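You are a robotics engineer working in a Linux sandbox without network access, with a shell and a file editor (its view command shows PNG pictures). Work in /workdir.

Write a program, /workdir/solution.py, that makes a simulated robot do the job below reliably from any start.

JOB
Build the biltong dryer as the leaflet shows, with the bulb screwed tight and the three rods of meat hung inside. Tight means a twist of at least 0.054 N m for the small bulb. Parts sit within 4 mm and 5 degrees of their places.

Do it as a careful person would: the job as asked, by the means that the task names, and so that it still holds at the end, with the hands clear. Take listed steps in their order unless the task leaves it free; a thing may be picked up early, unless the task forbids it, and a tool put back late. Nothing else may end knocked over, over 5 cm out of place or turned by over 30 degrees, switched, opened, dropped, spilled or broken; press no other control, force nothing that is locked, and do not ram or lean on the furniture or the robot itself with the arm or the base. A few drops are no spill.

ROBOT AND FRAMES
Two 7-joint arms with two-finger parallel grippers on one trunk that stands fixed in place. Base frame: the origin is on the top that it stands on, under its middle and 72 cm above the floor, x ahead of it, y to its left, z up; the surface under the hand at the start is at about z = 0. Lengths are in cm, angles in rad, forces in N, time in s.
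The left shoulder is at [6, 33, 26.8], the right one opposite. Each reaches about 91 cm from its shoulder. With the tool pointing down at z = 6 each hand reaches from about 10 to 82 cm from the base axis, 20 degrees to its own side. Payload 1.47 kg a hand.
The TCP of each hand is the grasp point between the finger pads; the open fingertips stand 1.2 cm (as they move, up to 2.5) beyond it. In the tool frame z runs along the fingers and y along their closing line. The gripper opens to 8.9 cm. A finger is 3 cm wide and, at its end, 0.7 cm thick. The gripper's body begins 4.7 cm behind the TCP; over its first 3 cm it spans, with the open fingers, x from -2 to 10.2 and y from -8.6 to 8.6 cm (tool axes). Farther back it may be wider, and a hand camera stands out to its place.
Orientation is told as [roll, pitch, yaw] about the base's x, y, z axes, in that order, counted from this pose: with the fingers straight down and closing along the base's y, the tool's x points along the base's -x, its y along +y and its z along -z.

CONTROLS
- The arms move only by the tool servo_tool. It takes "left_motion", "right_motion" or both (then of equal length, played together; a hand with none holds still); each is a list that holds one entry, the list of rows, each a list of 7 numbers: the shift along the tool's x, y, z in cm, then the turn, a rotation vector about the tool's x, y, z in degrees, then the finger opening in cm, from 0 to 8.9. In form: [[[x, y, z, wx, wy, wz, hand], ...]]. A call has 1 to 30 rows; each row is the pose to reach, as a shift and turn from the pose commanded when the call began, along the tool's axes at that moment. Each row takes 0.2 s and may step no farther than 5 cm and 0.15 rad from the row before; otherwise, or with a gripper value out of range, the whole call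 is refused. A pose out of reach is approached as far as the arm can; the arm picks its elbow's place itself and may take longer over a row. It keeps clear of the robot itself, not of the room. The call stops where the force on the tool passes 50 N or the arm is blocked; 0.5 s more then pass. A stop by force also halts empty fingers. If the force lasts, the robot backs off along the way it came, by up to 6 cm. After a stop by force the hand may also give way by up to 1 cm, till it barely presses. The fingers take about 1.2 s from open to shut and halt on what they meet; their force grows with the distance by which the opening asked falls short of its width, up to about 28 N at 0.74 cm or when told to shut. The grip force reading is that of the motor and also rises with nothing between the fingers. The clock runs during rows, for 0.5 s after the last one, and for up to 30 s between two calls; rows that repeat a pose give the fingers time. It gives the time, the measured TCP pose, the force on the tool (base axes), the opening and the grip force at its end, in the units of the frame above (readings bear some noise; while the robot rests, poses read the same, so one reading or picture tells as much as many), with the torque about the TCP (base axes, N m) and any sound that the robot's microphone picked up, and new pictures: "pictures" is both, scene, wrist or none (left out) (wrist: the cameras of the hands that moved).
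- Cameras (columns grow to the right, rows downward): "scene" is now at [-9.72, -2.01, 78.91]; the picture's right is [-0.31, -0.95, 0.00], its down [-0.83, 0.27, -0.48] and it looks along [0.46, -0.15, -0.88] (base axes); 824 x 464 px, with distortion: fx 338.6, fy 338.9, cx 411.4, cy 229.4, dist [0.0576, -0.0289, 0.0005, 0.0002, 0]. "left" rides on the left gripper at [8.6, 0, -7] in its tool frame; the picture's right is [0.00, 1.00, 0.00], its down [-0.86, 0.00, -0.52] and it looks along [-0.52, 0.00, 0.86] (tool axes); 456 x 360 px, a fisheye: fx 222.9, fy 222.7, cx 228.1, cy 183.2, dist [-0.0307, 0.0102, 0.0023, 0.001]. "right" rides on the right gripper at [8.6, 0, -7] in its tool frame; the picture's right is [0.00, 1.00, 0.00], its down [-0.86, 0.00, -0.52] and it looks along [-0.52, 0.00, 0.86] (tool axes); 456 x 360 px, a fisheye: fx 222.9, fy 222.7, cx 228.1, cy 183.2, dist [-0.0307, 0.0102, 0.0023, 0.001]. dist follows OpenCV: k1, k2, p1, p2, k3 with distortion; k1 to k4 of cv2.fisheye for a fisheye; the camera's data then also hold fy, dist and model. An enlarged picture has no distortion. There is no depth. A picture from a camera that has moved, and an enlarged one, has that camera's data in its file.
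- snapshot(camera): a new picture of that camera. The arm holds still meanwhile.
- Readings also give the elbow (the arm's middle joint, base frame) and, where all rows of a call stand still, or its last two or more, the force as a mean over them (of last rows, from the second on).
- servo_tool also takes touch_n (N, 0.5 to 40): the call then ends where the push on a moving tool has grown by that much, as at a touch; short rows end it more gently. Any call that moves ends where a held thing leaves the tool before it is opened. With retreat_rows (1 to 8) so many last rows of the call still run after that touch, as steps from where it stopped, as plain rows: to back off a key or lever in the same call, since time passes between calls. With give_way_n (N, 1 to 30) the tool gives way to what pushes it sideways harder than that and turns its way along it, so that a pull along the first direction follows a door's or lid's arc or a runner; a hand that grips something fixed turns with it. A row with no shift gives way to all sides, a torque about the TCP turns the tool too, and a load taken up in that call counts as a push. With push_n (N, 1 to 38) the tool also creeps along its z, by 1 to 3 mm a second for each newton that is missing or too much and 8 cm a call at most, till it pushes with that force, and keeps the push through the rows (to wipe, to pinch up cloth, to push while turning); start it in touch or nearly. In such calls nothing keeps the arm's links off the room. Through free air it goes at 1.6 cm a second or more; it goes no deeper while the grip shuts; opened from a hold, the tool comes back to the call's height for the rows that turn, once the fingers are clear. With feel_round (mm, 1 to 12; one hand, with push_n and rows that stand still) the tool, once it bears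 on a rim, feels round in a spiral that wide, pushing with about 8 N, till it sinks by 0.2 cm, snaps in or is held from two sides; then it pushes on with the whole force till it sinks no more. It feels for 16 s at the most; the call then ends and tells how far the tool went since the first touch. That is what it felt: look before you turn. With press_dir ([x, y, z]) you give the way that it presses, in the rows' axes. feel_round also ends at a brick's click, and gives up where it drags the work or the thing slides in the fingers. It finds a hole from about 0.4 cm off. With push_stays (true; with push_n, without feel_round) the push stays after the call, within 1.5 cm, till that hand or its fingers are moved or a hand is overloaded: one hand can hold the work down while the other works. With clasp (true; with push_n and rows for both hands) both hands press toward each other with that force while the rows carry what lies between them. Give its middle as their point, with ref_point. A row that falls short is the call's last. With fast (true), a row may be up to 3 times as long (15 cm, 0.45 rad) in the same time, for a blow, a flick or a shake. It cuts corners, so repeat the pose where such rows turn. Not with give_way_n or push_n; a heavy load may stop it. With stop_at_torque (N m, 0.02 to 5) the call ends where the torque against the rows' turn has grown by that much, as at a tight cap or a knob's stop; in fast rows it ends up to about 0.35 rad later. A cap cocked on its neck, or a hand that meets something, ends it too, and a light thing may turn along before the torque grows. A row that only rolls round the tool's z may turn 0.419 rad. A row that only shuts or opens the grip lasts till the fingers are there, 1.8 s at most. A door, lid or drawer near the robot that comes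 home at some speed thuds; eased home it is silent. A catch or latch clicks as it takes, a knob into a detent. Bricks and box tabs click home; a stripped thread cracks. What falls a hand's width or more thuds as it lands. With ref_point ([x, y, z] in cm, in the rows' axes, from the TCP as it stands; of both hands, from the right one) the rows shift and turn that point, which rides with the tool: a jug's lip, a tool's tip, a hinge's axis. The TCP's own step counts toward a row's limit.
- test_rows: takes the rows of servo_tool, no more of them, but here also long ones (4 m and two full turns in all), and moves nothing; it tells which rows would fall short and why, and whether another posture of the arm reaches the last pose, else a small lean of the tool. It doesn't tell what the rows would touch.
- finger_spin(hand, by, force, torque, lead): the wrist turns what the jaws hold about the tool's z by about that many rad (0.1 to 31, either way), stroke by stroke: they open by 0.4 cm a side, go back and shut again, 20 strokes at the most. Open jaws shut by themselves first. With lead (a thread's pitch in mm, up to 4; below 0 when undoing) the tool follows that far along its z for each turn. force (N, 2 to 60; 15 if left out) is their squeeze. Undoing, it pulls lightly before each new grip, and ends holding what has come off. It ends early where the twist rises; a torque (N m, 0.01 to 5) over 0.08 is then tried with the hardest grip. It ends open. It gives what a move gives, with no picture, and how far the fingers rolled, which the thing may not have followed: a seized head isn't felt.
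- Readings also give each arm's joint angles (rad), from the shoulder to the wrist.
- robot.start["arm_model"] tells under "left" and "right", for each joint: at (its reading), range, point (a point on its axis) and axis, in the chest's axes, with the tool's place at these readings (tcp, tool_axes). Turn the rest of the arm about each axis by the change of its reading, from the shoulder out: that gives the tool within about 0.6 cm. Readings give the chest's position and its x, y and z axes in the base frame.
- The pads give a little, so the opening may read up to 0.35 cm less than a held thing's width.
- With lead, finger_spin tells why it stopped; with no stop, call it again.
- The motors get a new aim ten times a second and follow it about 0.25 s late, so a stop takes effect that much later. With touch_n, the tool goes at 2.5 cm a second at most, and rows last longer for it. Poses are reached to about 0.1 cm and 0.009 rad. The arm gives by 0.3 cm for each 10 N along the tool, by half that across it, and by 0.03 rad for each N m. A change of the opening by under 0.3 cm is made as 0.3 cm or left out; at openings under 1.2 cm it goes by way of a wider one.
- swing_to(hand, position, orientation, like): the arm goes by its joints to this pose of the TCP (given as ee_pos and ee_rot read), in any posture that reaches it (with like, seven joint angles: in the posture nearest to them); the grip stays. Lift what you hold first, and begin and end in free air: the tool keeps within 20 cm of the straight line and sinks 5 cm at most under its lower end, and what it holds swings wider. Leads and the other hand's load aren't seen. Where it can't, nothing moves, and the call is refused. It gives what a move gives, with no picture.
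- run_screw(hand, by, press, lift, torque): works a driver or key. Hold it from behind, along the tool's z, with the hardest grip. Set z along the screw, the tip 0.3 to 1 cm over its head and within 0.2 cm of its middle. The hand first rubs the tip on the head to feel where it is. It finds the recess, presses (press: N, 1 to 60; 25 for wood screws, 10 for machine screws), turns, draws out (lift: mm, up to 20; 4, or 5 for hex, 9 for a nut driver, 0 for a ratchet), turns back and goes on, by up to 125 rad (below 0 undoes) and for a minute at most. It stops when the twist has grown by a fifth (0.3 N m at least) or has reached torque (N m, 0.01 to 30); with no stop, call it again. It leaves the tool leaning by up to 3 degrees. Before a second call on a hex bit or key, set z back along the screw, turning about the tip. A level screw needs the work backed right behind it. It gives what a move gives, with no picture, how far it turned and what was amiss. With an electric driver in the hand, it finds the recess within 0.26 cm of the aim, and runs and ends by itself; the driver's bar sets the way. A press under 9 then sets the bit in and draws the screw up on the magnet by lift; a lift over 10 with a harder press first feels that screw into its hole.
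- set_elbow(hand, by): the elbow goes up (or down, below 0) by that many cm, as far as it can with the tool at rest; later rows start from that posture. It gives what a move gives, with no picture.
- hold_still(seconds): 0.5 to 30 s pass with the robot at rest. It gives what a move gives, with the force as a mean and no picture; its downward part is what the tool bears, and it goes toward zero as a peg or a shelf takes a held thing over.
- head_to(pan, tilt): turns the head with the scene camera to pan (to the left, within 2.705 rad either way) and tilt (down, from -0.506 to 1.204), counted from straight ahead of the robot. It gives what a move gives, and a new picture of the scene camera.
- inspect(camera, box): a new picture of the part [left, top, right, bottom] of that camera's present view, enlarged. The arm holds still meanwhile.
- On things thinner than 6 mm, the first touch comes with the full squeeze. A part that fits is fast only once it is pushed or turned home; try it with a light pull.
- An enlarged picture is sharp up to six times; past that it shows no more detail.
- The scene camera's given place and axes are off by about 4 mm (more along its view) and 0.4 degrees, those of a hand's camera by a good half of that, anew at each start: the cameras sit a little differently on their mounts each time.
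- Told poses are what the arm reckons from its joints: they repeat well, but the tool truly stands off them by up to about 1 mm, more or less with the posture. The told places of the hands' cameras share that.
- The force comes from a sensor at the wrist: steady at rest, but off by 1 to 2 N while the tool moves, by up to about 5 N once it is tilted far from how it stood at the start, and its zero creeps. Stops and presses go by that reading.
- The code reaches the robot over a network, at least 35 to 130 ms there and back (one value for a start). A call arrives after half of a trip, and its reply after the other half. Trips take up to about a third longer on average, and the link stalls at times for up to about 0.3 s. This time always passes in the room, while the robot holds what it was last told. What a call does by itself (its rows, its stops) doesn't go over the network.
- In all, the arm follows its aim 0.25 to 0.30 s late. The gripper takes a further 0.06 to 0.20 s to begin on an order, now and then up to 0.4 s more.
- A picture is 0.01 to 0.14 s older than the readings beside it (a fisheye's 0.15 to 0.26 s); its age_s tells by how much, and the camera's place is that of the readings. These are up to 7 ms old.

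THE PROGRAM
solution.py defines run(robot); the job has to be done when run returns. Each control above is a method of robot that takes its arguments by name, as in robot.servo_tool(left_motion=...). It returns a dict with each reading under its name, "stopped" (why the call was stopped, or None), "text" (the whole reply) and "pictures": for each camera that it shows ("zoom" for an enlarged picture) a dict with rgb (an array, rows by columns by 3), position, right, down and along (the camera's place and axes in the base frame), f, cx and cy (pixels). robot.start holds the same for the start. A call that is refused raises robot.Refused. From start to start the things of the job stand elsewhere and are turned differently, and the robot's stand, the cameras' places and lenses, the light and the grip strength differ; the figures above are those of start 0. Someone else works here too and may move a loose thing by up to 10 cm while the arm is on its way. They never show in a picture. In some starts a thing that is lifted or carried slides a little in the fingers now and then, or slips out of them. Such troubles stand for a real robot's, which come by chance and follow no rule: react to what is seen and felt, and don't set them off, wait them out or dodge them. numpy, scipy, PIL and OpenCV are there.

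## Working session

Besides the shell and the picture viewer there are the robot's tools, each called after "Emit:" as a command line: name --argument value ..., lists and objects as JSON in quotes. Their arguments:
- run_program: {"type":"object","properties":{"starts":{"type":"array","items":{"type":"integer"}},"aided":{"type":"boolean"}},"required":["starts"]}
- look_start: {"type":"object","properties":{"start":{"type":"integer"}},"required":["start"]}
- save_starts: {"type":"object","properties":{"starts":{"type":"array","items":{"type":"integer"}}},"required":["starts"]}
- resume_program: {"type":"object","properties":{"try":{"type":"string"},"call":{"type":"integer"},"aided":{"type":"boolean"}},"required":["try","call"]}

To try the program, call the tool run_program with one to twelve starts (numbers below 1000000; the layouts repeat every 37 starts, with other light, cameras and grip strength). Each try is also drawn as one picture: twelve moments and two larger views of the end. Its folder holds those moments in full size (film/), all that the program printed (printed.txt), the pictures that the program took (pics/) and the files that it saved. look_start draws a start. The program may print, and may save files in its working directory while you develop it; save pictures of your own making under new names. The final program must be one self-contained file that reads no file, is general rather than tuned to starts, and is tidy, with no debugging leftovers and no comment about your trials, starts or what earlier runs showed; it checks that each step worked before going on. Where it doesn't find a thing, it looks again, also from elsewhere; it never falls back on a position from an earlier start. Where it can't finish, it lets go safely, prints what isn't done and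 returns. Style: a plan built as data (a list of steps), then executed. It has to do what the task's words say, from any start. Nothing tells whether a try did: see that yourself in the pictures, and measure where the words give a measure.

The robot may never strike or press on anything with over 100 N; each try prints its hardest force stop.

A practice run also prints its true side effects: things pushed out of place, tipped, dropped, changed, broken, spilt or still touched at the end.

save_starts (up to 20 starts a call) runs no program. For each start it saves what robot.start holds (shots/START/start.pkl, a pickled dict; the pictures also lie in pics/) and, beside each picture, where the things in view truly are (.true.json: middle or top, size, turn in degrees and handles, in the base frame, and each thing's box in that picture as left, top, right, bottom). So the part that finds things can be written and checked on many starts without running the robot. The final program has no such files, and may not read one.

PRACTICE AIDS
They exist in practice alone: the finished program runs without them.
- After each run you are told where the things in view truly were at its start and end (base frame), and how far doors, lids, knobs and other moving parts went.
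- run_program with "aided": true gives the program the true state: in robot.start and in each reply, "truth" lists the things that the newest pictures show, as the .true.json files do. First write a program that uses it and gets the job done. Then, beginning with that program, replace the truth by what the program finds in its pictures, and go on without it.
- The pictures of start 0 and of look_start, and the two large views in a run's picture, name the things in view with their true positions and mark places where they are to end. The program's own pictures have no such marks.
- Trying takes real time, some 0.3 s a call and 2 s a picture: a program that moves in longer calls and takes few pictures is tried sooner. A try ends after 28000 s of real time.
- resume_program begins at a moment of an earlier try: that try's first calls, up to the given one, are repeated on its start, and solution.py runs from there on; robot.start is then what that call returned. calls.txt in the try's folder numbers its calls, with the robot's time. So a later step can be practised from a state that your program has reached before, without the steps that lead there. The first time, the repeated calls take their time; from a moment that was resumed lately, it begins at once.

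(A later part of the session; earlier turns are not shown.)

```bash
cd /workdir && cat src/40_hand.py
```

```text
# ---------------------------------------------------------------- cameras and arms

INNERMOST = 22.0


class Camera:
    def __init__(self, robot, name, doubt):
        self.robot, self.name = robot, name
        self.mount = Estimate(np.eye(4), doubt)
        self.lens = Picture(robot.start['pictures'][name], self.mount)
        self.told = self.lens.told

    def box_round(self, points):
        """The box of the present view that holds the points."""
        rows, columns = self.lens.rgb.shape[:2]
        size = np.array([columns, rows])
        pixels = np.clip(self.lens.pixels(apply(inverse(self.told @ self.mount.pose), points)), 0, size)
        half = np.maximum(np.ptp(pixels, axis=0) / 2, size / 12)
        middle = np.clip((pixels.min(axis=0) + pixels.max(axis=0)) / 2, half, size - half)
        return [int(value) for value in (*(middle - half), *(middle + half))]

    def point(self, pan, tilt_down):
        """Turns the head that carries this camera."""
        self.told = Picture(self.robot.head_to(pan=pan, tilt=tilt_down)['pictures'][self.name], self.mount).told

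    def take(self, points=None, screens=()):
        """A picture of the whole view, or one enlarged round the points."""
        if points is None:
            data = self.robot.snapshot(camera=self.name)['pictures'][self.name]
        else:
            data = self.robot.inspect(camera=self.name, box=self.box_round(points))['pictures']['zoom']
        return Picture(data, self.mount, None, screens)


class Hand:
    """One arm with its gripper. Its aim is the pose last commanded, its pose the one measured."""

    def __init__(self, robot, side):
        self.robot, self.side = robot, side
        self.outward = 1 if side == 'left' else -1
        self.shoulder = np.array([6.0, 33.0 * self.outward])
        self.camera = Camera(robot, side, (0.25, 0.25, 0.5, 0.005, 0.005, 0.005))
        self.camera_place = inverse(self.told_pose(robot.start)) @ self.camera.told
        self.opening = OPEN
        self.read(robot.start)
        self.aim = self.pose

    def told_pose(self, reply):
        rotation = Rotation.from_euler('xyz', reply[self.side + '_ee_rot']).as_matrix()
        return make_pose(reply[self.side + '_ee_pos'], rotation) @ DOWN

    def read(self, reply):
        self.reply = reply
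        self.pose = self.told_pose(reply)
        self.camera.told = self.pose @ self.camera_place
        self.force = np.array(reply[self.side + '_contact_force'])
        self.torque = np.array(reply[self.side + '_ft_torque'])
        self.width = reply[self.side + '_grip_width']
        self.joints = reply[self.side + '_joint angles']
        self.elbow = np.array(reply[self.side + '_elbow'])
        self.fell_short = any('out of reach' in key for key in reply)

    def placed(self):
        return [(self.pose, solid) for solid in gripper_solids(round(float(np.clip(self.width, 0, OPEN)), 1))]

    def arm(self):
        """The hand, the forearm and the upper arm as solids."""
        ball = np.array(circle(6, 0, 8) + circle(4, 4.5, 8) + circle(4, -4.5, 8))
        links = [Solid(np.vstack([ball + self.elbow, ball + end])) for end in (apply(self.pose, (0, 0, -28)), (*self.shoulder, 27))]
        return self.placed() + [(np.eye(4), link) for link in links]

    def motion(self, poses):
        rows, last = [], np.zeros(3)
        for pose in poses:
            change = difference(self.aim, pose)
            last = min(change[3:], change[3:] - 2 * PI * unit(change[3:]), key=lambda vector: np.linalg.norm(vector - last))
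            rows.append([*map(float, change[:3]), *map(float, np.degrees(last)), float(self.opening)])
        return {self.side + '_motion': [rows]}

    def follow(self, poses, **options):
        """Moves through the poses; returns whether nothing stopped the hand."""
        for first in range(0, len(poses), 30):
            batch = poses[first:first + 30]
            self.read(self.robot.servo_tool(**self.motion(batch), **options))
            error = difference(batch[-1], self.pose)
            stopped = self.reply['stopped'] or self.fell_short
            strayed = np.linalg.norm(error[:3]) > 0.15 or np.linalg.norm(error[3:]) > 0.01
            self.aim = self.pose if stopped or strayed else nudged(batch[-1], 0.3 * error)
            if stopped:
                return False
        return True

    def retrace(self, poses):
        """Goes back to the first of the poses from wherever among them the hand is."""
        nearest = np.argmin([np.linalg.norm(difference(self.aim, pose) * (1, 1, 1, 10, 10, 10)) for pose in poses])
        return self.line(poses[max(nearest - 1, 0)]) and self.follow(poses[:nearest][::-1])

    def line(self, goal, step=3.0, **options):
        return self.follow(straight(self.aim, goal, step), **options)

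    def grip(self, opening):
        self.opening = opening
        self.follow([self.aim])

    def polar(self, pose):
        """Bearing and radius from the shoulder, height, the wrist's roll and the two leans."""
        x, y = pose[:2, 3] - self.shoulder
        bearing, yaw = math.atan2(y, x), heading(pose @ inverse(DOWN))
        leans = rotvec(pose @ inverse(DOWN) @ turn(z=-yaw))[:2]
        return np.array([bearing, math.hypot(x, y), pose[2, 3], (yaw - bearing) % (2 * PI), *leans])

    def strain(self, pose):
        """How awkward a pose is for the wrist and the shoulder; infinite where it is hopeless."""
        roll = self.polar(pose)[3]
        radius = np.linalg.norm(apply(pose, (0, 0, -25))[:2] - self.shoulder)
        if min(roll, 2 * PI - roll) < 0.3 or not 19 < radius < 76:
            return math.inf
        return 1.5 * max(0.0, abs(roll - PI) - 2.1) + 0.15 * max(0.0, 26 - radius, radius - 68)

    def sweep(self, start, goal, bulge=0.0):
        """Poses round the shoulder from start to goal, bulging outwards by so much, that never roll the wrist
        through its stop."""
        first, last = self.polar(start), self.polar(goal)
        if np.linalg.norm(start[:2, 3] - self.aim[:2, 3]) < 12 and np.allclose(start[:3, :3], self.aim[:3, :3], atol=0.05):
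            roll = PI + self.outward * self.joints[6]
            first[3] = roll + wrap(first[3] - roll)
        span = last - first
        length = math.hypot(span[0] * (max(first[1], last[1]) + max(bulge, 0)), abs(span[1]) + PI * abs(bulge), span[2])
        count = max(1, math.ceil(max(length / 4.0, math.hypot(span[0] + span[3], span[4], span[5]) / 0.13)))
        poses = []
        for share in np.arange(1, count + 1) / count:
            bearing, radius, z, roll, lean_x, lean_y = first + share * span
            radius = max(radius + bulge * math.sin(PI * share), min(radius, INNERMOST))
            place = self.shoulder + radius * np.array([math.cos(bearing), math.sin(bearing)])
            poses.append(shift(*place, z) @ turn(lean_x, lean_y) @ turn(z=bearing + roll) @ DOWN)
        return poses

    def way(self, start, goal, height, lead, bulge):
        """Straight up to the height, lead cm towards the goal, on round the shoulder, and straight down."""
        above_start, above_goal = (shift(z=max(0.0, height - pose[2, 3])) @ pose for pose in (start, goal))
        ahead = shift(*lead * unit(above_goal[:2, 3] - above_start[:2, 3])) @ above_start
        across = [above_start] + straight(above_start, ahead, 4.0) + self.sweep(ahead, above_goal, bulge)
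        return straight(start, above_start, 4.0), across, [above_goal] + straight(above_goal, goal, 4.0)

    def reaches(self, poses):
        picks = np.unique(np.linspace(0, len(poses) - 1, 30).round().astype(int))
        reply = self.robot.test_rows(**self.motion([poses[k] for k in picks]))
        if 'every row is in reach' not in reply['text']: print('   no reach:', str([v for k, v in reply.items() if 'short' in k])[:150])  #DBG
        return 'every row is in reach' in reply['text']


def viewing_pose(target, bearing, elevation, reach):
    """The tool's pose that puts its camera on that bearing and elevation from the target, clear of the fingers."""
    eye = np.add(target, reach * np.array([math.cos(bearing) * math.cos(elevation),
                                           math.sin(bearing) * math.cos(elevation), math.sin(elevation)]))
    return shift(*eye) @ tool_pose((0, 0, 0), bearing + PI, elevation - 1.25) @ shift(-8.6, 0, 7)
```

```bash
cd /workdir && cat src/60_build.py
```

```text
# ---------------------------------------------------------------- building

HOVER = 8.0
TOUCH = 4.0
SURE, LIKELY = 0.45, 0.3
HELD = (0.5, 0.04, 0.5, 0.01, 0.1, 0.01)
ATTEMPTS = 6
NUDGES = ((0, 0), (0, 0), (0, 0.15), (0, -0.15), (0.1, 0), (-0.1, 0), (0, 0.3), (0, -0.3), (0.2, 0), (-0.2, 0))


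@dataclass
class Move:
    """grip is the tool's pose in the thing's axes; likeness is how the thing is to be turned in its place."""
    step: Step
    thing: Thing
    hand: Hand
    grip: np.ndarray
    likeness: np.ndarray = None
    origin: np.ndarray = None

    @property
    def hold(self):
        return HOLDS[self.thing.kind]

    @property
    def taking(self):
        return self.thing.pose @ self.grip

    @property
    def hover(self):
        return self.taking @ shift(z=-HOVER)

    def bulk(self):
        """Points of the hand and its load, in the tool's axes."""
        return np.vstack([gripper_skin(self.hold.width), apply(inverse(self.grip), self.thing.shape.skin)])


class Builder(Bench):
    def __init__(self, robot):
        super().__init__(robot)
        self.carried = None

    def guides(self, step):
        return [thing for thing in self.base.riders if thing.kind is step.guide]

    def goal(self, step):
        """The part's place, as the things that take it really stand."""
        guides = self.guides(step)
        if not guides:
            return self.base.pose @ step.place
        x, _, z = step.place[:3, 3]
        ends = np.array([apply(guide.pose @ inverse(guide.place), (x, guide.place[1, 3], guide.place[2, 3] + guide.shape.corners[:, 2].max()))
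                         for guide in guides])
        span = (ends[0] - ends[-1]) * np.sign(guides[0].place[1, 3])
        yaw = math.atan2(-span[0], span[1]) if len(guides) > 1 else heading(self.base.pose)
        return shift(*ends.mean(axis=0)[:2], self.base.pose[2, 3] + z) @ turn(z=yaw)

    def options(self, step, thing, hand):
        """The hand's ways to take the thing and to put it in, the easiest and roomiest first."""
        hold, goal, obstacles = HOLDS[thing.kind], shift(z=step.short) @ self.goal(step), self.obstacles(hand, thing)
        known = {}

        def cost(pose, opening):
            key = (opening, *pose.round(2).ravel())
            if key not in known:
                known[key] = hand.strain(pose)
                over = [moved for back in (1, 3, 5, HOVER) for moved in (pose @ shift(z=-back), shift(z=back) @ pose)]
                for poses, weight in (([pose], 0.7), (over, 1.5)):
                    if known[key] < math.inf:
                        gap = clearance(gripper_skin(opening), poses, obstacles, 1.5)
                        known[key] += weight * (1.5 - gap) ** 2 if gap > -0.1 else math.inf
            return known[key]

        rated = []
        for own_cost, grip in hold.grips:
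            taking = thing.pose @ grip
            own_cost += sum(np.linalg.norm(difference(grip, tried) * (1, 1, 1, 4, 4, 4)) < 2 for tried in thing.tried_grips)
            if cost(taking, hold.opening) < math.inf:
                ends = [(goal @ likeness @ grip, likeness) for likeness in thing.kind.likenesses()]
                costs = [(cost(end, hold.release) + 0.05 * abs(hand.polar(end)[3] - hand.polar(taking)[3]), likeness)
                         for end, likeness in ends]
                placing_cost, likeness = min(costs, key=lambda entry: entry[0])
                rated.append((own_cost + cost(taking, hold.opening) + placing_cost, Move(step, thing, hand, grip, likeness)))
        return [move for rating, move in sorted(rated, key=lambda entry: entry[0]) if rating < math.inf]

    def above(self, move, height):
        """The tool's pose that holds the part so high over its place."""
        return shift(z=height) @ self.goal(move.step) @ move.likeness @ move.grip

    def height(self, move):
        return (move.hand.pose @ inverse(move.grip))[2, 3] - self.goal(move.step)[2, 3]

    def choose(self, step, thing):
        """A move that the arm can make from beginning to end."""
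        for hand in sorted(self.hands, key=lambda hand: hand.outward * (self.base.pose[1, 3] - thing.pose[1, 3])):
            self.park(self.other(hand))
            for move in self.options(step, thing, hand)[:40]:
                coming = next(self.ways(hand, move.hover, gripper_skin(move.hold.opening), self.obstacles(hand)), None)
                goings = self.routes(hand, move.taking, self.above(move, step.entry + 1.2), move.bulk(), self.obstacles(hand, thing))
                if coming and any(hand.reaches([*coming, *going, self.above(move, 0)]) for going in goings):
                    return move
                print('   option refused', hand.side, bool(coming), where(move.taking @ inverse(DOWN)))  #DBG
        raise GiveUp(f'neither hand can take the {thing.kind.name} to its place')

    def examine(self, thing, pictures, span, starts=()):
        """Fits the thing and its riders to close pictures, also from other starts. Returns the fit's support."""
        fits = []
        for start in (thing.pose, *starts):
            seen = thing.whole()
            seen.pose = start
            seen.doubt(thing.kind.doubt)
            fits.append((locate(seen, pictures, (span, span, 0, 0, 0, 0), self.scenery(*thing.group)), seen.pose))
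        share, pose = max(fits, key=lambda fit: fit[0])
        print('   examine', thing.kind.name, ' '.join('%.2f' % f[0] for f in fits), where(thing.pose), '->', where(pose), pictures[-1].number)  #DBG
        if share > LIKELY:
            thing.move_to(pose)
        return share

    def close_up(self, camera, *things):
        return self.take(camera, np.vstack([shifted for thing in things for shifted in (thing.corners - 1.0, thing.corners + 1.0)]))

    def find_again(self, thing):
        """Looks for a thing that is not where it was: first round about, then all over."""
        x, y = thing.pose[:2, 3]
        hand = min(self.hands, key=lambda hand: hand.outward * (self.base.pose[1, 3] - y))
        pictures = [self.take(hand.camera), self.take(self.scene)]
        safe_height, self.safe_height = self.safe_height, max(self.safe_height, OVER_PARTS)
        self.park(self.other(hand))
        for bearing in np.array([0, 2, -2, 1, -1, 3, -3, 4]) * PI / 4:
            view = viewing_pose((x, y, 0), bearing, 1.2, 41)
            if len(pictures) < 5 and hand.strain(view) < math.inf and self.visit(hand, view):
                pictures.append(self.take(hand.camera))
        self.park(hand)
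        pictures.append(self.take(self.scene))
        if not (self.seek(thing, pictures, ((x - 15, x + 15), (y - 15, y + 15)), thing.kind.attitudes())
                or self.seek(thing, self.tour(FIRST_VIEWS + MORE_VIEWS)[1])):
            raise GiveUp(f'the {thing.kind.name} is nowhere to be seen')
        self.safe_height = safe_height

    def close_in(self, move, sure):
        """Goes from over the thing down to it, looking on the way. Returns whether it stayed there and nothing was met."""
        hand, thing = move.hand, move.thing
        own, scene = self.close_up(hand.camera, thing), self.close_up(self.scene, thing.holder or thing)
        scene.slack = Estimate(np.eye(4), SLACK)
        if thing.holder:
            share = min(self.examine(thing.holder, [self.take(hand.camera), scene], 1.0), self.examine(thing, [own], 0.3))
        else:
            x, y, _ = apply(thing.pose, (0, 0, thing.shape.corners[:, 2].max()))
            share = self.examine(thing, [scene, own], 1.0, [shift(x, y, z) @ turn(z=heading(thing.pose)) for z in (0, MAT)])
        if share < sure or not hand.line(move.taking @ shift(z=-4.5), 0.5, touch_n=TOUCH):
            return False
        near = self.close_up(hand.camera, thing)
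        self.examine(thing, [own, near], 0.3)
        print('   near %.2f' % support(thing, [near], self.scenery(thing))[0])  #DBG
        return support(thing, [near], self.scenery(thing))[0] > LIKELY and hand.line(move.taking, 0.5, touch_n=TOUCH)

    def pick_up(self, step, thing):
        sure = LIKELY if thing.lost else SURE
        if thing.lost:
            self.find_again(thing.holder or thing)
        move = self.choose(step, thing)
        hand, hold = move.hand, move.hold
        print('  take', hand.side, where(move.taking @ inverse(DOWN)), 'put', where(self.above(move, 0) @ inverse(DOWN)))  #DBG
        hand.opening, thing.lost = hold.opening, True
        if not self.visit(hand, move.hover):
            raise Mishap('the hand was stopped on its way')
        if self.close_in(move, sure):
            hand.grip(0.0)
            say(hand, '   gripped')  #DBG
            if -0.25 < hand.width - hold.width < 0.35 and self.examine(copy.copy(thing), [self.close_up(hand.camera, thing)], 0.5) > LIKELY:
                move.origin, thing.lost, self.carried = thing.pose, False, move
                return move
            hand.grip(hold.opening)
        say(hand, '   failed')  #DBG
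        hand.line(hand.aim @ shift(z=-5))
        raise Mishap(f'the {thing.kind.name} was not where it had been')

    def track(self, move):
        """Notes where the load has got to, and that it is still in the fingers."""
        hand, thing = move.hand, move.thing
        thing.pose = hand.pose @ inverse(move.grip)
        if hand.width < max(0.4 * move.hold.width, move.hold.width - 0.5):
            print('SLIP', thing.kind.name, where(thing.pose), hand.reply['time_s'])  #DBG
            thing.lost, self.carried = np.linalg.norm(thing.pose[:2, 3] - move.origin[:2, 3]) > 4, None
            thing.pose = upright(shift(z=-thing.pose[2, 3]) @ thing.pose) if thing.lost else move.origin
            thing.ride(None)
            raise Mishap(f'the {thing.kind.name} slipped from the fingers')

    def carry(self, move, goal, step, **options):
        """Moves the hand with its load straight to the goal, or as far as it gets."""
        move.hand.line(goal, step, **options)
        if move.hand.reply['stopped']: say(move.hand, '   stop')  #DBG
        self.track(move)

    def carry_to(self, move, goal):
        """Takes the load round whatever is in the way. Returns whether it got there."""
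        arrived = self.travel(move.hand, goal, move.bulk(), self.obstacles(move.hand, move.thing))
        self.track(move)
        return arrived

    def bring(self, move, height, nudge=(0, 0), step=1.0):
        self.carry(move, shift(*self.base.pose[:2, :2] @ nudge) @ self.above(move, height), step, touch_n=TOUCH)

    def watch(self, hand, *things):
        """Close pictures of the things from all three cameras."""
        pictures = [self.close_up(camera, *things) for camera in (hand.camera, self.other(hand).camera, self.scene)]
        for picture in pictures:
            picture.slack = Estimate(np.eye(4), SLACK)
        return pictures

    def follow_base(self, pictures):
        """Fits the dryer, as far as it is built, to the pictures. Returns whether it is still about where it was."""
        rest = self.scenery(*self.base.group)
        for spans in ((0.6, 0.6, 0, 0, 0, 0), (2.5, 2.5, 0, 0, 0, 0.2)):
            dryer = self.base.whole()
            share = locate(dryer, pictures, spans, rest, 2, 4)
            print('   base %.2f' % share, where(dryer.pose))  #DBG
            if share > SURE + 0.1:
                break
        if share > SURE:
            self.base.move_to(dryer.pose)
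        return share > SURE

    def sight(self, move):
        """Measures where the base stands, how the guides lean, and how the part sits in the fingers."""
        hand, thing, guides = move.hand, move.thing, self.guides(move.step)
        pictures = self.watch(hand, thing, *(guides or [self.base]))
        if not self.follow_base(pictures):
            self.base.lost = True
            raise Mishap('the base was not where it had been')
        for spans in ((1.0, 0, 1.6, 0, 0.2, 0), (2.5, 0, 2.5, 0, 0.5, 0)):
            held = Body(Shape(), hand.pose, HELD)
            held.shape.include(thing.shape, inverse(move.grip))
            share = locate(held, pictures, spans, self.scenery(thing))
            if share > SURE:
                break
        if share < LIKELY:
            raise Mishap(f'the {thing.kind.name} sits wrongly in the fingers')
        for guide in guides:
            guide.doubt(SEATED)
        self.base.doubt((0.05, 0.05, 0.02, 0.001, 0.001, 0.003))
        adjust([held, self.base, *guides], pictures, self.scenery(thing, self.base, *guides))
        print('   sight', where(self.base.pose), 'held %.2f' % share, difference(hand.pose, held.pose), ['%.2f' % support(held, [p], self.scenery(thing))[0] for p in pictures], [where(g.pose) for g in guides], pictures[0].number)  #DBG
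        thing.pose = held.pose @ inverse(move.grip)
        move.grip = inverse(thing.pose) @ hand.pose
        if not thing.kind.turns:
            move.likeness = turn(z=heading(thing.pose) - heading(self.goal(move.step)))

    def put_in(self, move):
        step, hand = move.step, move.hand
        if not self.carry_to(move, self.above(move, step.entry + 1.2)):
            raise Mishap('the way to the dryer was blocked')
        move.thing.ride(None)
        self.sight(move)
        if step.entry > step.mouth + 2:
            self.bring(move, step.entry + 0.5)
            self.bring(move, step.mouth + 1.2)
            self.sight(move)
        for nudge in NUDGES:
            self.bring(move, step.mouth + 0.5, nudge)
            self.bring(move, -0.3, nudge, 0.25)
            print('   lowered to %.2f' % self.height(move), nudge)  #DBG
            if self.height(move) < step.play:
                return
            self.carry(move, shift(z=max(1.0, step.mouth + 1.0 - self.height(move))) @ hand.aim, 1.0)
            self.sight(move)
        raise Mishap(f'the {move.thing.kind.name} does not go in')

    def screw(self, move):
        hand = move.hand
        hand.grip(move.hold.release)
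        self.carried = None
        spot = apply(self.goal(move.step), (0, 0, self.height(move) + 3.0))
        hand.line(pinch(spot, move.hold.width, heading(hand.aim @ inverse(DOWN))))
        hand.follow(hand.sweep(hand.aim, pinch(spot, move.hold.width, hand.polar(hand.aim)[0] + PI)))
        for _ in range(6):
            hand.read(self.robot.finger_spin(hand=hand.side, by=25, torque=move.step.twist, lead=2.8))
            hand.aim = hand.pose
            print('   spin', hand.reply['stopped'], hand.reply['fingers rolled'], where(hand.pose @ inverse(DOWN)))  #DBG
            if 'torque asked for' in (hand.reply['stopped'] or '') and hand.reply['fingers rolled'] < 0.3:
                return
        self.let_go(move)
        raise GiveUp('the bulb does not get tight')

    def let_go(self, move):
        hand = move.hand
        hand.grip(move.hold.release)
        self.carried = None
        hand.line(hand.aim @ shift(z=-4), 1.0)
        hand.line(shift(z=5) @ hand.aim)

    def put_back(self):
        """Sets what a hand still holds down where it came from, or failing that on what lies under it."""
        move = self.carried
        back = self.carry_to(move, shift(z=3) @ move.origin @ move.grip)
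        self.carry(move, shift(z=-3 if back else -move.thing.corners[:, 2].min()) @ move.hand.aim, 0.5, touch_n=TOUCH)
        self.let_go(move)

    def check(self, move):
        """Looks whether the part sits in its place, and if so counts it as built in."""
        thing, step = move.thing, move.step
        pictures = self.watch(move.hand, thing)
        self.follow_base(pictures)
        goal = self.goal(step) @ move.likeness
        released, thing.pose = thing.pose, goal
        share = self.examine(thing, pictures, 0.5, [released])
        error = difference(goal, thing.pose)
        print('   placed', error)  #DBG
        if share < LIKELY or np.linalg.norm(error[:3]) > 0.38 or np.linalg.norm(error[3:5]) > 0.08:
            thing.lost = share < LIKELY
            raise (GiveUp if step.twist else Mishap)(f'the {thing.kind.name} does not sit in its place')
        thing.place = step.place @ move.likeness
        thing.ride(self.base)

    def perform(self, step):
        for _ in range(ATTEMPTS):
            thing = next((thing for thing in self.all(step.kind) if thing.place is None), None)
            if not thing:
                raise GiveUp(f'the {step.kind.name} is nowhere to be seen')
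            try:
                if self.carried:
                    self.put_back()
                if self.base.lost:
                    self.find_again(self.base)
                    self.base.lost = False
                move = self.pick_up(step, thing)
                thing.tried_grips.append(move.grip)
                self.put_in(move)
                if step.twist:
                    self.screw(move)
                self.let_go(move)
                self.check(move)
                return
            except Mishap as mishap:
                print(f'{step.name}: {mishap}')
        raise GiveUp('too many attempts have failed')

    def stand_back(self):
        """Empties the hands and takes them out of the way."""
        for action in [self.put_back] * bool(self.carried) + [functools.partial(self.park, hand) for hand in self.hands]:
            try:
                action()
            except (GiveUp, Mishap, self.robot.Refused) as trouble:
                print(trouble)
```

```bash
cd /workdir && cat src/00_head.py src/10_poses.py src/45_kinds.py src/55_plan.py src/90_run.py
```

```text
"""Builds the biltong dryer. Lengths are in cm, angles in rad, forces in N."""
import copy
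import functools
import itertools
import math
from dataclasses import dataclass

import cv2
import numpy as np
from scipy import ndimage
from scipy.spatial import ConvexHull
from scipy.spatial.transform import Rotation

PI = math.pi
ROW_TURN = 0.14
OPEN = 8.9
PIXEL_ORIGIN = 0.25
FAINT_EDGE = 3.0
CLEAR_EDGE = 14.0


# ---------------------------------------------------------------- poses

def make_pose(position=(0, 0, 0), rotation=None):
    pose = np.eye(4)
    pose[:3, 3] = position
    if rotation is not None:
        pose[:3, :3] = rotation
    return pose


def shift(x=0.0, y=0.0, z=0.0):
    return make_pose((x, y, z))


def turn(x=0.0, y=0.0, z=0.0):
    return make_pose(rotation=Rotation.from_rotvec((x, y, z)).as_matrix())


def inverse(pose):
    return np.linalg.inv(pose)


def apply(pose, points):
    return np.asarray(points, float) @ pose[:3, :3].T + pose[:3, 3]


def rotvec(pose):
    return Rotation.from_matrix(pose[:3, :3]).as_rotvec()


def nudged(pose, change):
    """The pose shifted by change[:3] and turned by change[3:], in its own axes."""
    return pose @ shift(*change[:3]) @ turn(*change[3:])


def difference(start, end):
    """The change that nudges start into end."""
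    relative = inverse(start) @ end
    return np.r_[relative[:3, 3], rotvec(relative)]


def heading(pose):
    return math.atan2(pose[1, 0] - pose[0, 1], pose[0, 0] + pose[1, 1])


def tilt(pose):
    return math.acos(np.clip(pose[2, 2], -1, 1))


def upright(pose):
    return shift(*pose[:3, 3]) @ turn(z=heading(pose))


def wrap(angle):
    return (angle + PI) % (2 * PI) - PI


def unit(vectors):
    vectors = np.asarray(vectors, float)
    return vectors / np.maximum(np.linalg.norm(vectors, axis=-1, keepdims=True), 1e-9)


def distance(a, b):
    return float(np.linalg.norm(a[:3, 3] - b[:3, 3]))


DOWN = make_pose(rotation=np.diag([-1.0, 1.0, -1.0]))


def tool_pose(position, yaw=0.0, lean=0.0):
    """Fingers down, turned by yaw, then leant about the closing line (above 0 the camera's side rises)."""
    return shift(*position) @ turn(z=yaw) @ turn(y=lean) @ DOWN


def straight(start, end, step):
    """Poses along the straight way from start to end, at most step cm apart."""
    change = difference(start, end)
    count = max(1, math.ceil(max(np.linalg.norm(change[:3]) / step, np.linalg.norm(change[3:]) / ROW_TURN)))
    return [nudged(start, change * (k + 1) / count) for k in range(count)]



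# ---------------------------------------------------------------- kinds of things

FLAT = (1, 1, 0.05, 0.002, 0.002, 0.05)
LOOSE = (1, 1, 0.4, 0.12, 0.12, 0.1)
SEATED = (0.4, 0.4, 0.15, 0.02, 0.02, 0.02)


@dataclass(eq=False)
class Kind:
    """turns is how often the shape repeats in a full turn (0: round); a holder has contents, with their poses in it."""
    name: str
    shape: Shape
    turns: int
    doubt: tuple
    floor: float = 0.0
    contents: tuple = ()

    def likenesses(self):
        """The turns that leave such a thing looking the same."""
        count = self.turns or 24
        return [turn(z=2 * PI * k / count) for k in range(count)]

    def attitudes(self):
        """How such a thing may rest after a fall: on top of something, or propped on one side."""
        bearings = np.arange(4 if self.turns else 1) * PI / 4
        leans = [turn(angle * math.cos(bearing), angle * math.sin(bearing)) for angle in (0.22, 0.45) for bearing in bearings]
        return [shift(z=2.0)] + [shift(z=-apply(lean, self.shape.corners)[:, 2].min()) @ lean for lean in leans]


BASE = Kind('base', base_shape(), 2, FLAT)
BULB = Kind('bulb', bulb_shape(), 0, SEATED)
GUARD = Kind('guard', guard_shape(), 0, LOOSE, MAT / 2)
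DISH = Kind('dish', dish_shape(), 2, LOOSE, MAT / 2)
BOARD = Kind('end board', board_shape(), 1, SEATED)
PANE = Kind('pane', pane_shape(), 2, SEATED)
ROD = Kind('rod', rod_shape(), 2, (0.4, 0.4, 0.15, 0.02, 0, 0.02))
LID = Kind('lid', lid_shape(), 2, (1, 1, 0.4, 0.04, 0.04, 0.1), MAT)
FAN = Kind('fan', fan_shape(), 0, LOOSE, MAT / 2)
LEAFLET = Kind('leaflet', leaflet_shape(), 1, FLAT)
RACK = Kind('rack', rack_shape(), 1, FLAT, contents=(
    (BULB, shift(-4.4, -4.0, 0.8)), (PANE, shift(1.0, 0, MAT)), (PANE, shift(5.2, 0, MAT)),
    (BOARD, shift(9.6, 0, MAT)), (BOARD, shift(14.2, 0, MAT))))
STAND = Kind('rod stand', stand_shape(), 1, FLAT, contents=tuple((ROD, shift(x, 0, 3.6)) for x in (5.0, 9.2, 13.4)))


class Thing(Body):
    """Its riders stand in or on it and go where it goes. A built-in thing has its place on the base."""

    def __init__(self, kind, pose=np.eye(4), holder=None):
        super().__init__(kind.shape, pose)
        self.kind, self.holder, self.place, self.lost, self.tried_grips = kind, holder, None, False, []
        self.riders = [Thing(member, pose @ seat, self) for member, seat in kind.contents]

    def doubt(self, spread):
        super().doubt(spread)
        if spread is not FIXED and not self.kind.turns:
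            self.spread[5] = 0

    @property
    def corners(self):
        return apply(self.pose, self.shape.corners)

    @property
    def group(self):
        return [self] + self.riders

    def whole(self):
        """A stand-in that has the shape of this thing with its riders."""
        stand_in = copy.copy(self)
        stand_in.shape = Shape()
        for member in self.group:
            stand_in.shape.include(member.shape, inverse(self.pose) @ member.pose)
        stand_in.doubt(self.kind.doubt)
        return stand_in

    def move_to(self, pose):
        motion = pose @ inverse(self.pose)
        for member in self.group:
            member.pose = motion @ member.pose

    def ride(self, holder):
        if self.holder:
            self.holder.riders.remove(self)
        if holder:
            holder.riders.append(self)
        self.holder = holder


# ---------------------------------------------------------------- the plan

ALONG, ACROSS = (0, PI), (PI / 2, -PI / 2)
ALL_ROUND = np.arange(24) * PI / 12
LEANS = (0.0, 0.26, -0.26, 0.52, -0.52)


@dataclass
class Hold:
    """The opening before, the width held and the opening after; grips are (cost, the tool's pose in the part's axes)."""
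    opening: float
    width: float
    release: float
    grips: list


def pinch(spot, width, yaw, lean=0.0):
    """The tool's pose whose fingers, shut to that width, reach down to the spot."""
    return tool_pose(np.add(spot, (0, 0, finger_reach(width) * math.cos(lean) + 1.55 * abs(math.sin(lean)))), yaw, lean)


def pinches(spot, width, yaws, leans=(0.0,), cost=0.0):
    return [(cost + 2 * abs(lean), pinch(spot, width, yaw, lean)) for yaw in yaws for lean in leans]


HOLDS = {
    BULB: Hold(4.5, 2.56, 4.5, pinches((0, 0, 2.2), 2.56, ALL_ROUND, (0.0, 0.17, -0.17))
               + pinches((0, 0, 3.0), 2.56, ALL_ROUND, cost=1.5)),
    GUARD: Hold(7.2, 5.05, 6.5, pinches((0, 0, 3.6), 5.05, ALL_ROUND, LEANS)),
    DISH: Hold(2.6, 0.3, 1.6, [grip for side in (-1, 1) for grip in pinches((0, side * 2.7, 1.0), 0.3, ALONG, LEANS)
                               + pinches((side * 4.4, 0, 1.0), 0.3, ACROSS, LEANS, cost=0.3)]),
    BOARD: Hold(3.0, 1.2, 2.6, pinches((0, 0, 11.9), 1.2, ACROSS)),
    PANE: Hold(2.8, 0.8, 2.2, pinches((0, 0, 10.6), 0.8, ACROSS)),
    ROD: Hold(2.0, 0.8, 1.25, [(abs(roll), shift(z=ROD_AXIS) @ turn(y=roll) @ pinch((0, 0, -1.25), 0.8, yaw))
                              for roll in (0, 0.25, -0.25, 0.42, -0.42) for yaw in ACROSS]),
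    LID: Hold(7.4, 5.5, 7.0, pinches((0, 0, 1.78), 5.5, ALL_ROUND, LEANS)),
    FAN: Hold(7.5, 5.55, 7.0, pinches((0, 0, 0.95), 5.55, ALL_ROUND, LEANS)),
}


@dataclass
class Step:
    """place is the part's pose on the base. Counted from there, the part comes among others at the height entry, meets
    what takes it at the height mouth, and is in below the height play. guide is the kind of part that takes it, if not
    the base; short is where the fingers must stop; twist is in N m."""
    name: str
    kind: Kind
    place: np.ndarray
    entry: float
    mouth: float
    play: float = 0.5
    guide: Kind = None
    short: float = 0.0
    twist: float = 0.0


PLAN = [
    Step('screw in the bulb', BULB, shift(z=3.1), 1.3, 1.3, 1.05, twist=0.08),
    Step('set the guard over the bulb', GUARD, shift(z=DECK), 5.8, 0.6, 0.25),
    Step('set the left dish in its pocket', DISH, shift(0, POCKET_Y, 1.0), 1.4, 1.4, 1.05, short=0.45),
    Step('set the right dish in its pocket', DISH, shift(0, -POCKET_Y, 1.0), 1.4, 1.4, 1.05, short=0.45),
    Step('stand the right end board in its slot', BOARD, shift(0, -SLOT_Y, 1.0) @ turn(z=-PI / 2), 3.0, 1.4),
    Step('stand the left end board in its slot', BOARD, shift(0, SLOT_Y, 1.0) @ turn(z=PI / 2), 3.0, 1.4),
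    Step('slide the far pane down its grooves', PANE, shift(GROOVE, 0, DECK), 13.4, 13.4, guide=BOARD),
    Step('slide the near pane down its grooves', PANE, shift(-GROOVE, 0, DECK), 13.4, 13.4, guide=BOARD),
    Step('hang the far rod in its notches', ROD, shift(NOTCH, 0, 5.2), 10.6, 1.4, guide=BOARD),
    Step('hang the near rod in its notches', ROD, shift(-NOTCH, 0, 5.2), 10.6, 1.4, guide=BOARD),
    Step('hang the middle rod in its notches', ROD, shift(0, 0, 5.2), 10.6, 1.4, guide=BOARD),
    Step('put on the lid', LID, shift(z=15.1), 0.8, 0.8, guide=BOARD),
    Step('set the fan in the collar', FAN, shift(z=16.95), 1.35, 1.35, 0.7, guide=LID),
]


def run(robot):
    builder, steps = Builder(robot), list(PLAN)
    try:
        builder.survey()
        while steps:
            builder.perform(steps[0])
            steps.pop(0)
        print('The dryer is built.')
    except (GiveUp, robot.Refused) as reason:
        print(f'Stopped because {reason}. Not done: {"; ".join(step.name for step in steps)}.')
    builder.stand_back()
```

```bash
cd /workdir && cat src/30_seeing.py
```

```text
# ---------------------------------------------------------------- fitting shapes to pictures

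NEAR = (0.12, 0.08, 0.05, 0.03, 0.0, 0.0)
WIDE = (0.6, 0.45, 0.3, 0.2) + NEAR
FIXED = (0,) * 6
HOP = (0.3, 0.3, 0.4, 0.08, 0.08, 0.04)
PERFECT = 0.85


class Estimate:
    """A pose that a fit may adjust. Spread is its doubt along and about its own axes; 0 holds an axis fixed."""

    def __init__(self, pose, spread=FIXED):
        self.pose = pose
        self.doubt(spread)

    def doubt(self, spread):
        self.prior, self.spread = self.pose, np.array(spread, float)


class Body(Estimate):
    def __init__(self, shape, pose, spread=FIXED):
        super().__init__(pose, spread)
        self.shape = shape

    def placed(self):
        return [(self.pose, solid) for solid in self.shape.solids]


class Picture:
    """The camera's true pose is the told one, corrected by its mount and by the slack of this one standpoint."""

    def __init__(self, data, mount, slack=None, screens=()):
        self.data, self.mount, self.screens = data, mount, list(screens)
        self.slack = slack or Estimate(np.eye(4))
        axes = Rotation.from_matrix(np.array([data['right'], data['down'], data['along']]).T).as_matrix()
        self.told = make_pose(data['position'], axes)
        self.rgb = np.asarray(data['rgb'], np.float32)
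        self.smoothed = {}

    @property
    def pose(self):
        return self.told @ self.mount.pose @ self.slack.pose

    def pixels(self, local):
        """Pixels of points in the camera's axes."""
        data, depth = self.data, np.maximum(local[..., 2], 1e-3)
        x, y = local[..., 0] / depth, local[..., 1] / depth
        if data.get('model') == 'fisheye':
            radius = np.maximum(np.hypot(x, y), 1e-9)
            angle = np.arctan(radius)
            scale = angle * np.polyval(np.r_[data['dist'][::-1], 1], angle ** 2) / radius
            x, y = x * scale, y * scale
        elif data.get('model') == 'radial':
            k1, k2, p1, p2, k3 = data['dist']
            square = np.minimum(x * x + y * y, 2.5)
            scale = np.polyval([k3, k2, k1, 1], square)
            x, y = (x * scale + 2 * p1 * x * y + p2 * (square + 2 * x * x),
                    y * scale + 2 * p2 * x * y + p1 * (square + 2 * y * y))
        return np.stack([data['f'] * x + data['cx'], data.get('fy', data['f']) * y + data['cy']], axis=-1) - PIXEL_ORIGIN

    def project(self, points):
        return self.pixels(apply(inverse(self.pose), points))

    def within(self, pixels, margin=3):
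        rows, columns = self.rgb.shape[:2]
        inside = ((pixels > margin) & (pixels < (columns - margin, rows - margin))).all(axis=-1)
        if self.data.get('model') == 'fisheye':
            inside &= np.linalg.norm(pixels - (self.data['cx'], self.data['cy']), axis=-1) < 0.49 * columns
        return inside

    def shows(self, points, solids=()):
        eye = self.pose[:3, 3]
        seen, rays = self.within(self.project(points)), unit(points - eye)
        for pose, solid in itertools.chain(self.screens, solids):
            middle = apply(pose, solid.middle) - eye
            near = np.flatnonzero(seen & ((rays @ middle) ** 2 > middle @ middle - solid.radius ** 2))
            if len(near) and not solid.glass:
                back = inverse(pose)
                seen[near] = ~solid.hides(apply(back, points[near]), apply(back, eye))
        return seen

    def sample(self, pixels, blur=0.6):
        blur = round(blur * 2) / 2
        if blur not in self.smoothed:
            self.smoothed[blur] = cv2.GaussianBlur(self.rgb, (0, 0), blur)
        grid = pixels.reshape(len(pixels), -1, 2).astype(np.float32)
        values = cv2.remap(self.smoothed[blur], grid, None, cv2.INTER_LINEAR, borderMode=cv2.BORDER_REPLICATE)
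        return values.reshape(*pixels.shape[:-1], 3)


class Trace:
    """The edge pieces of one body in one picture, and how they move across themselves with the poses."""

    def __init__(self, body, picture, solids):
        self.body, self.picture = body, picture
        to_camera = inverse(picture.pose) @ body.pose
        middles, halves = body.shape.edges(inverse(to_camera)[:3, 3])
        span = picture.project(apply(body.pose, middles + halves)) - picture.project(apply(body.pose, middles - halves))
        keep = picture.shows(apply(body.pose, middles), solids) & (np.linalg.norm(span, axis=1) > 1.2)
        self.points, self.span = middles[keep], span[keep]
        local = apply(to_camera, self.points)
        self.pixels = picture.pixels(local)
        self.normal = unit(self.span[:, ::-1] * (1, -1))
        slope = np.stack([((picture.pixels(local + step) - self.pixels) * self.normal).sum(axis=1)
                          for step in np.eye(3) * 1e-3], axis=1) / 1e-3
        own = slope @ to_camera[:3, :3]
        self.by_body = np.hstack([own, np.cross(self.points, own)])
        self.by_camera = -np.hstack([slope, np.cross(local, slope)])
        self.scale = np.linalg.norm(slope, axis=1)
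        self.noise = np.hypot(0.35, 0.025 * self.scale)

    def profiles(self, reach, step):
        """Offsets across the pieces (px) and the picture's edge strength there, from 0 to 1."""
        count = math.ceil(reach / step) + 2
        offsets = np.arange(-count, count + 1) * step
        along = np.linspace(-0.4, 0.4, 7)[None, None, :, None] * self.span[:, None, None, :]
        across = offsets[None, :, None, None] * self.normal[:, None, None, :]
        colour = self.picture.sample(self.pixels[:, None, None, :] + across + along, max(0.6, 0.7 * step)).mean(axis=2)
        change = np.linalg.norm(colour[:, 2:] - colour[:, :-2], axis=2) / (2 * step) * max(1.0, step)
        change *= 160 / (colour[:, 1:-1].mean(axis=2) + 60)
        return offsets[1:-1], change ** 2 / (change ** 2 + FAINT_EDGE ** 2) * (0.75 + 0.25 * change / (change + 25))

    def match(self, reach):
        """For each piece the offset (px) of the likeliest edge within about reach cm, and its strength."""
        width = np.maximum(reach * self.scale, 2 * self.noise)
        step = max(0.5, float(np.median(width)) / 8)
        offsets, strength = self.profiles(2 * float(np.percentile(width, 80)), step)
        before, at, after = strength[:, :-2], strength[:, 1:-1], strength[:, 2:]
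        peak = (at >= before) & (at > after)
        place = offsets[1:-1] + step * 0.5 * (before - after) / np.minimum(before - 2 * at + after, -1e-9)
        best = np.argmax(peak * at * np.exp(-0.5 * (np.where(peak, place, 0) / width[:, None]) ** 2), axis=1)
        rows = np.arange(len(best))
        return np.where(peak, place, 0)[rows, best], (peak * at)[rows, best], width


def traces(bodies, pictures, scenery=()):
    solids = [entry for body in (*bodies, *scenery) for entry in body.placed()]
    found = [Trace(body, picture, solids) for body in bodies for picture in pictures]
    return [trace for trace in found if len(trace.points)]


def adjust(bodies, pictures, scenery=(), reaches=NEAR):
    """Moves every free estimate so that the bodies' edges lie on the pictures' edges."""
    free = {id(e): e for e in (*bodies, *(p.mount for p in pictures), *(p.slack for p in pictures)) if e.spread.any()}
    column = {key: 6 * k for k, key in enumerate(free)}
    if not free:
        return
    stiffness = np.concatenate([1 / np.maximum(e.spread, 1e-6) ** 2 for e in free.values()])
    for reach in reaches:
        slopes, offsets, strengths, widths, noises = [], [], [], [], []
        for trace in traces(bodies, pictures, scenery):
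            slope = np.zeros((len(trace.points), len(stiffness)))
            for estimate, part in ((trace.body, trace.by_body), (trace.picture.mount, trace.by_camera),
                                   (trace.picture.slack, trace.by_camera)):
                if id(estimate) in column:
                    slope[:, column[id(estimate)]:column[id(estimate)] + 6] = part
            for store, value in zip((slopes, offsets, strengths, widths, noises), (slope, *trace.match(reach), trace.noise)):
                store.append(value)
        if not slopes:
            return
        slope = np.vstack(slopes)
        offset, strength, width, noise = map(np.concatenate, (offsets, strengths, widths, noises))
        pull = np.concatenate([difference(e.pose, e.prior) for e in free.values()])
        change = np.zeros(len(stiffness))
        for tight in (1.0, 0.7, 0.5, 0.5):
            miss = (offset - slope @ change) / np.maximum(width * tight, noise)
            weight = strength / (1 + miss ** 2 / 2) ** 2 / (2 * noise) ** 2
            change = np.linalg.solve(slope.T @ (slope * weight[:, None]) + np.diag(stiffness),
                                     slope.T @ (weight * offset) + stiffness * pull)
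        for key, estimate in free.items():
            estimate.pose = nudged(estimate.pose, change[column[key]:column[key] + 6])


def support(body, pictures, scenery=()):
    """The share of the body's edge pieces in view that lie on an edge, and their number."""
    hits = []
    for trace in traces([body], pictures, scenery):
        offset, strength, _ = trace.match(0.0)
        hits += list((np.abs(offset) < 1.6 * trace.noise) & (strength > 0.35))
    return (float(np.mean(hits)) if hits else 0.0), len(hits)


def likely_changes(found, spans, count):
    """The changes within the spans that put most pieces on edges, best first."""
    steps = 11 if np.count_nonzero(spans) > 2 else 16
    axes = [np.linspace(-span, span, 2 * steps + 1) if span else [0.0] for span in spans]
    grid = np.stack(np.meshgrid(*axes, indexing='ij'), axis=-1)
    score = np.zeros(grid.shape[:-1])
    for trace in found:
        slope = trace.by_body
        travel = np.abs(slope) @ spans
        step = max(0.7, float(np.median(travel)) / steps / 3)
        offsets, strength = trace.profiles(min(float(travel.max()), 60 * step), step)
        strength = ndimage.uniform_filter1d(ndimage.maximum_filter1d(strength, 3, axis=1), 3, axis=1)
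        index = np.clip(np.rint((grid.astype(np.float32) @ slope.T.astype(np.float32) - offsets[0]) / step), 0, len(offsets) - 1)
        score += strength[np.arange(len(slope)), index.astype(int)].sum(axis=-1)
    peaks = np.flatnonzero(score == ndimage.maximum_filter(score, 3))
    return grid.reshape(-1, 6)[peaks[np.argsort(-score.ravel()[peaks])[:count]]]


def locate(body, pictures, spans, scenery=(), tries=3, hops=16):
    """Searches round the body's pose, up to the spans along its own axes, and fits it. From the best fit it hops
    about at random, so as not to stay on the wrong one of two edges that run close together. Returns the support."""
    spans, start, dice = np.array(spans, float), body.pose, np.random.default_rng(0)

    def fit(pose, reaches):
        body.pose = pose
        adjust([body], pictures, scenery, reaches)
        share, pieces = support(body, pictures, scenery)
        share *= pieces / (pieces + 12)
        moved = np.abs(difference(start, body.pose))[spans > 0] / spans[spans > 0]
        return share - 0.04 * min(1.0, np.linalg.norm(moved)), share, body.pose

    found = traces([body], pictures, scenery)
    changes = likely_changes(found, spans, tries) if found else []
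    best = max((fit(nudged(start, change), NEAR) for change in (np.zeros(6), *changes)), key=lambda result: result[0])
    for _ in range(hops):
        if best[1] < PERFECT:
            result = fit(nudged(best[2], dice.normal(size=6) * np.minimum(body.spread, HOP)), WIDE[2:])
            best = result if result[0] > best[0] + 0.015 else best
    _, share, body.pose = best
    return share


class TopView:
    """The pictures laid on the level z: their colours, and their edges as strength and twice the direction."""

    def __init__(self, pictures, solids, xs, ys, z):
        points = np.stack(np.broadcast_arrays(xs[:, None], ys[None, :], z), axis=-1)
        self.layers, self.views, edges = [], np.full(points.shape[:2], 0.5), 0j
        for picture in pictures:
            rays = picture.pose[:3, 3] - points
            seen = unit(rays)[..., 2] > 0.55
            seen[seen] = picture.shows(points[seen], solids)
            if seen.any():
                per_cell = picture.data['f'] * (xs[1] - xs[0]) / np.median(np.linalg.norm(rays[seen], axis=1))
                colour = picture.sample(picture.project(points), max(0.6, 0.4 * per_cell))
                along_x, along_y = np.gradient(colour, axis=(0, 1))
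                change = ((along_y - 1j * along_x) ** 2).sum(axis=2) * (160 / (colour.mean(axis=2) + 60)) ** 2
                edges = edges + seen * change / (np.abs(change) + CLEAR_EDGE ** 2)
                self.layers.append((seen, (colour[..., 2] - colour[..., 0]) / (colour[..., 2] + colour[..., 0] + 10)))
                self.views += seen
        self.edges = (edges / self.views).astype(np.complex64)

    def tinted(self, tint):
        inside = sum(seen * np.clip(0.5 + np.minimum(cool - tint[0], tint[1] - cool) / 0.06, 0, 1) for seen, cool in self.layers)
        return (inside / self.views).astype(np.float32)


def search(shape, pictures, scenery, area, floor, turns):
    """Scores and poses at which the shape's upper side fits the pictures best. It repeats so often in a full turn."""
    middles, halves = shape.edges(np.array([0, 0, 1e4]))
    level = np.abs(unit(halves)[:, 2]) < 0.55
    middles, directions = middles[level], unit(halves[level, :2]) @ (1, 1j)
    radius = np.linalg.norm(shape.corners[:, :2], axis=1).max()
    cell = 0.3 if radius < 8 else 0.5
    rim = math.ceil(radius / cell) + 1
    xs, ys = (np.arange(low - rim * cell, high + rim * cell, cell) for low, high in area)
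    rows, columns = len(xs) - 2 * rim, len(ys) - 2 * rim
    solids = [entry for body in scenery for entry in body.placed()]
    view = functools.cache(lambda z: TopView(pictures, solids, xs, ys, floor + z))
    tinted = functools.cache(lambda z, tint: view(z).tinted(tint))

    def under(field, point, spin):
        place = complex(*point[:2]) * spin / cell
        return field[rim + round(place.real):, rim + round(place.imag):][:rows, :columns]

    best, best_yaw = np.zeros((rows, columns)), np.zeros((rows, columns))
    for yaw in np.arange(0, 2 * PI / turns, 1.5 * cell / radius) if turns else [0.0]:
        spin = np.exp(1j * yaw)
        edges = sum(under(view(round(2 * point[2]) / 2).edges, point, spin) * complex(direction * spin).conjugate() ** 2
                    for point, direction in zip(middles, directions)).real / len(middles)
        colours = sum(under(tinted(round(point[2]), tint), point, spin) for tint, point in shape.patches) / len(shape.patches)
        best_yaw[edges * colours > best] = yaw
        best = np.maximum(best, edges * colours)
    peaks = np.argwhere((best == ndimage.maximum_filter(best, 7)) & (best > 0))
    peaks = sorted(peaks, key=lambda peak: -best[tuple(peak)])[:10]
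    return [(best[i, j], shift(xs[rim + i], ys[rim + j], floor) @ turn(z=best_yaw[i, j])) for i, j in peaks]
```

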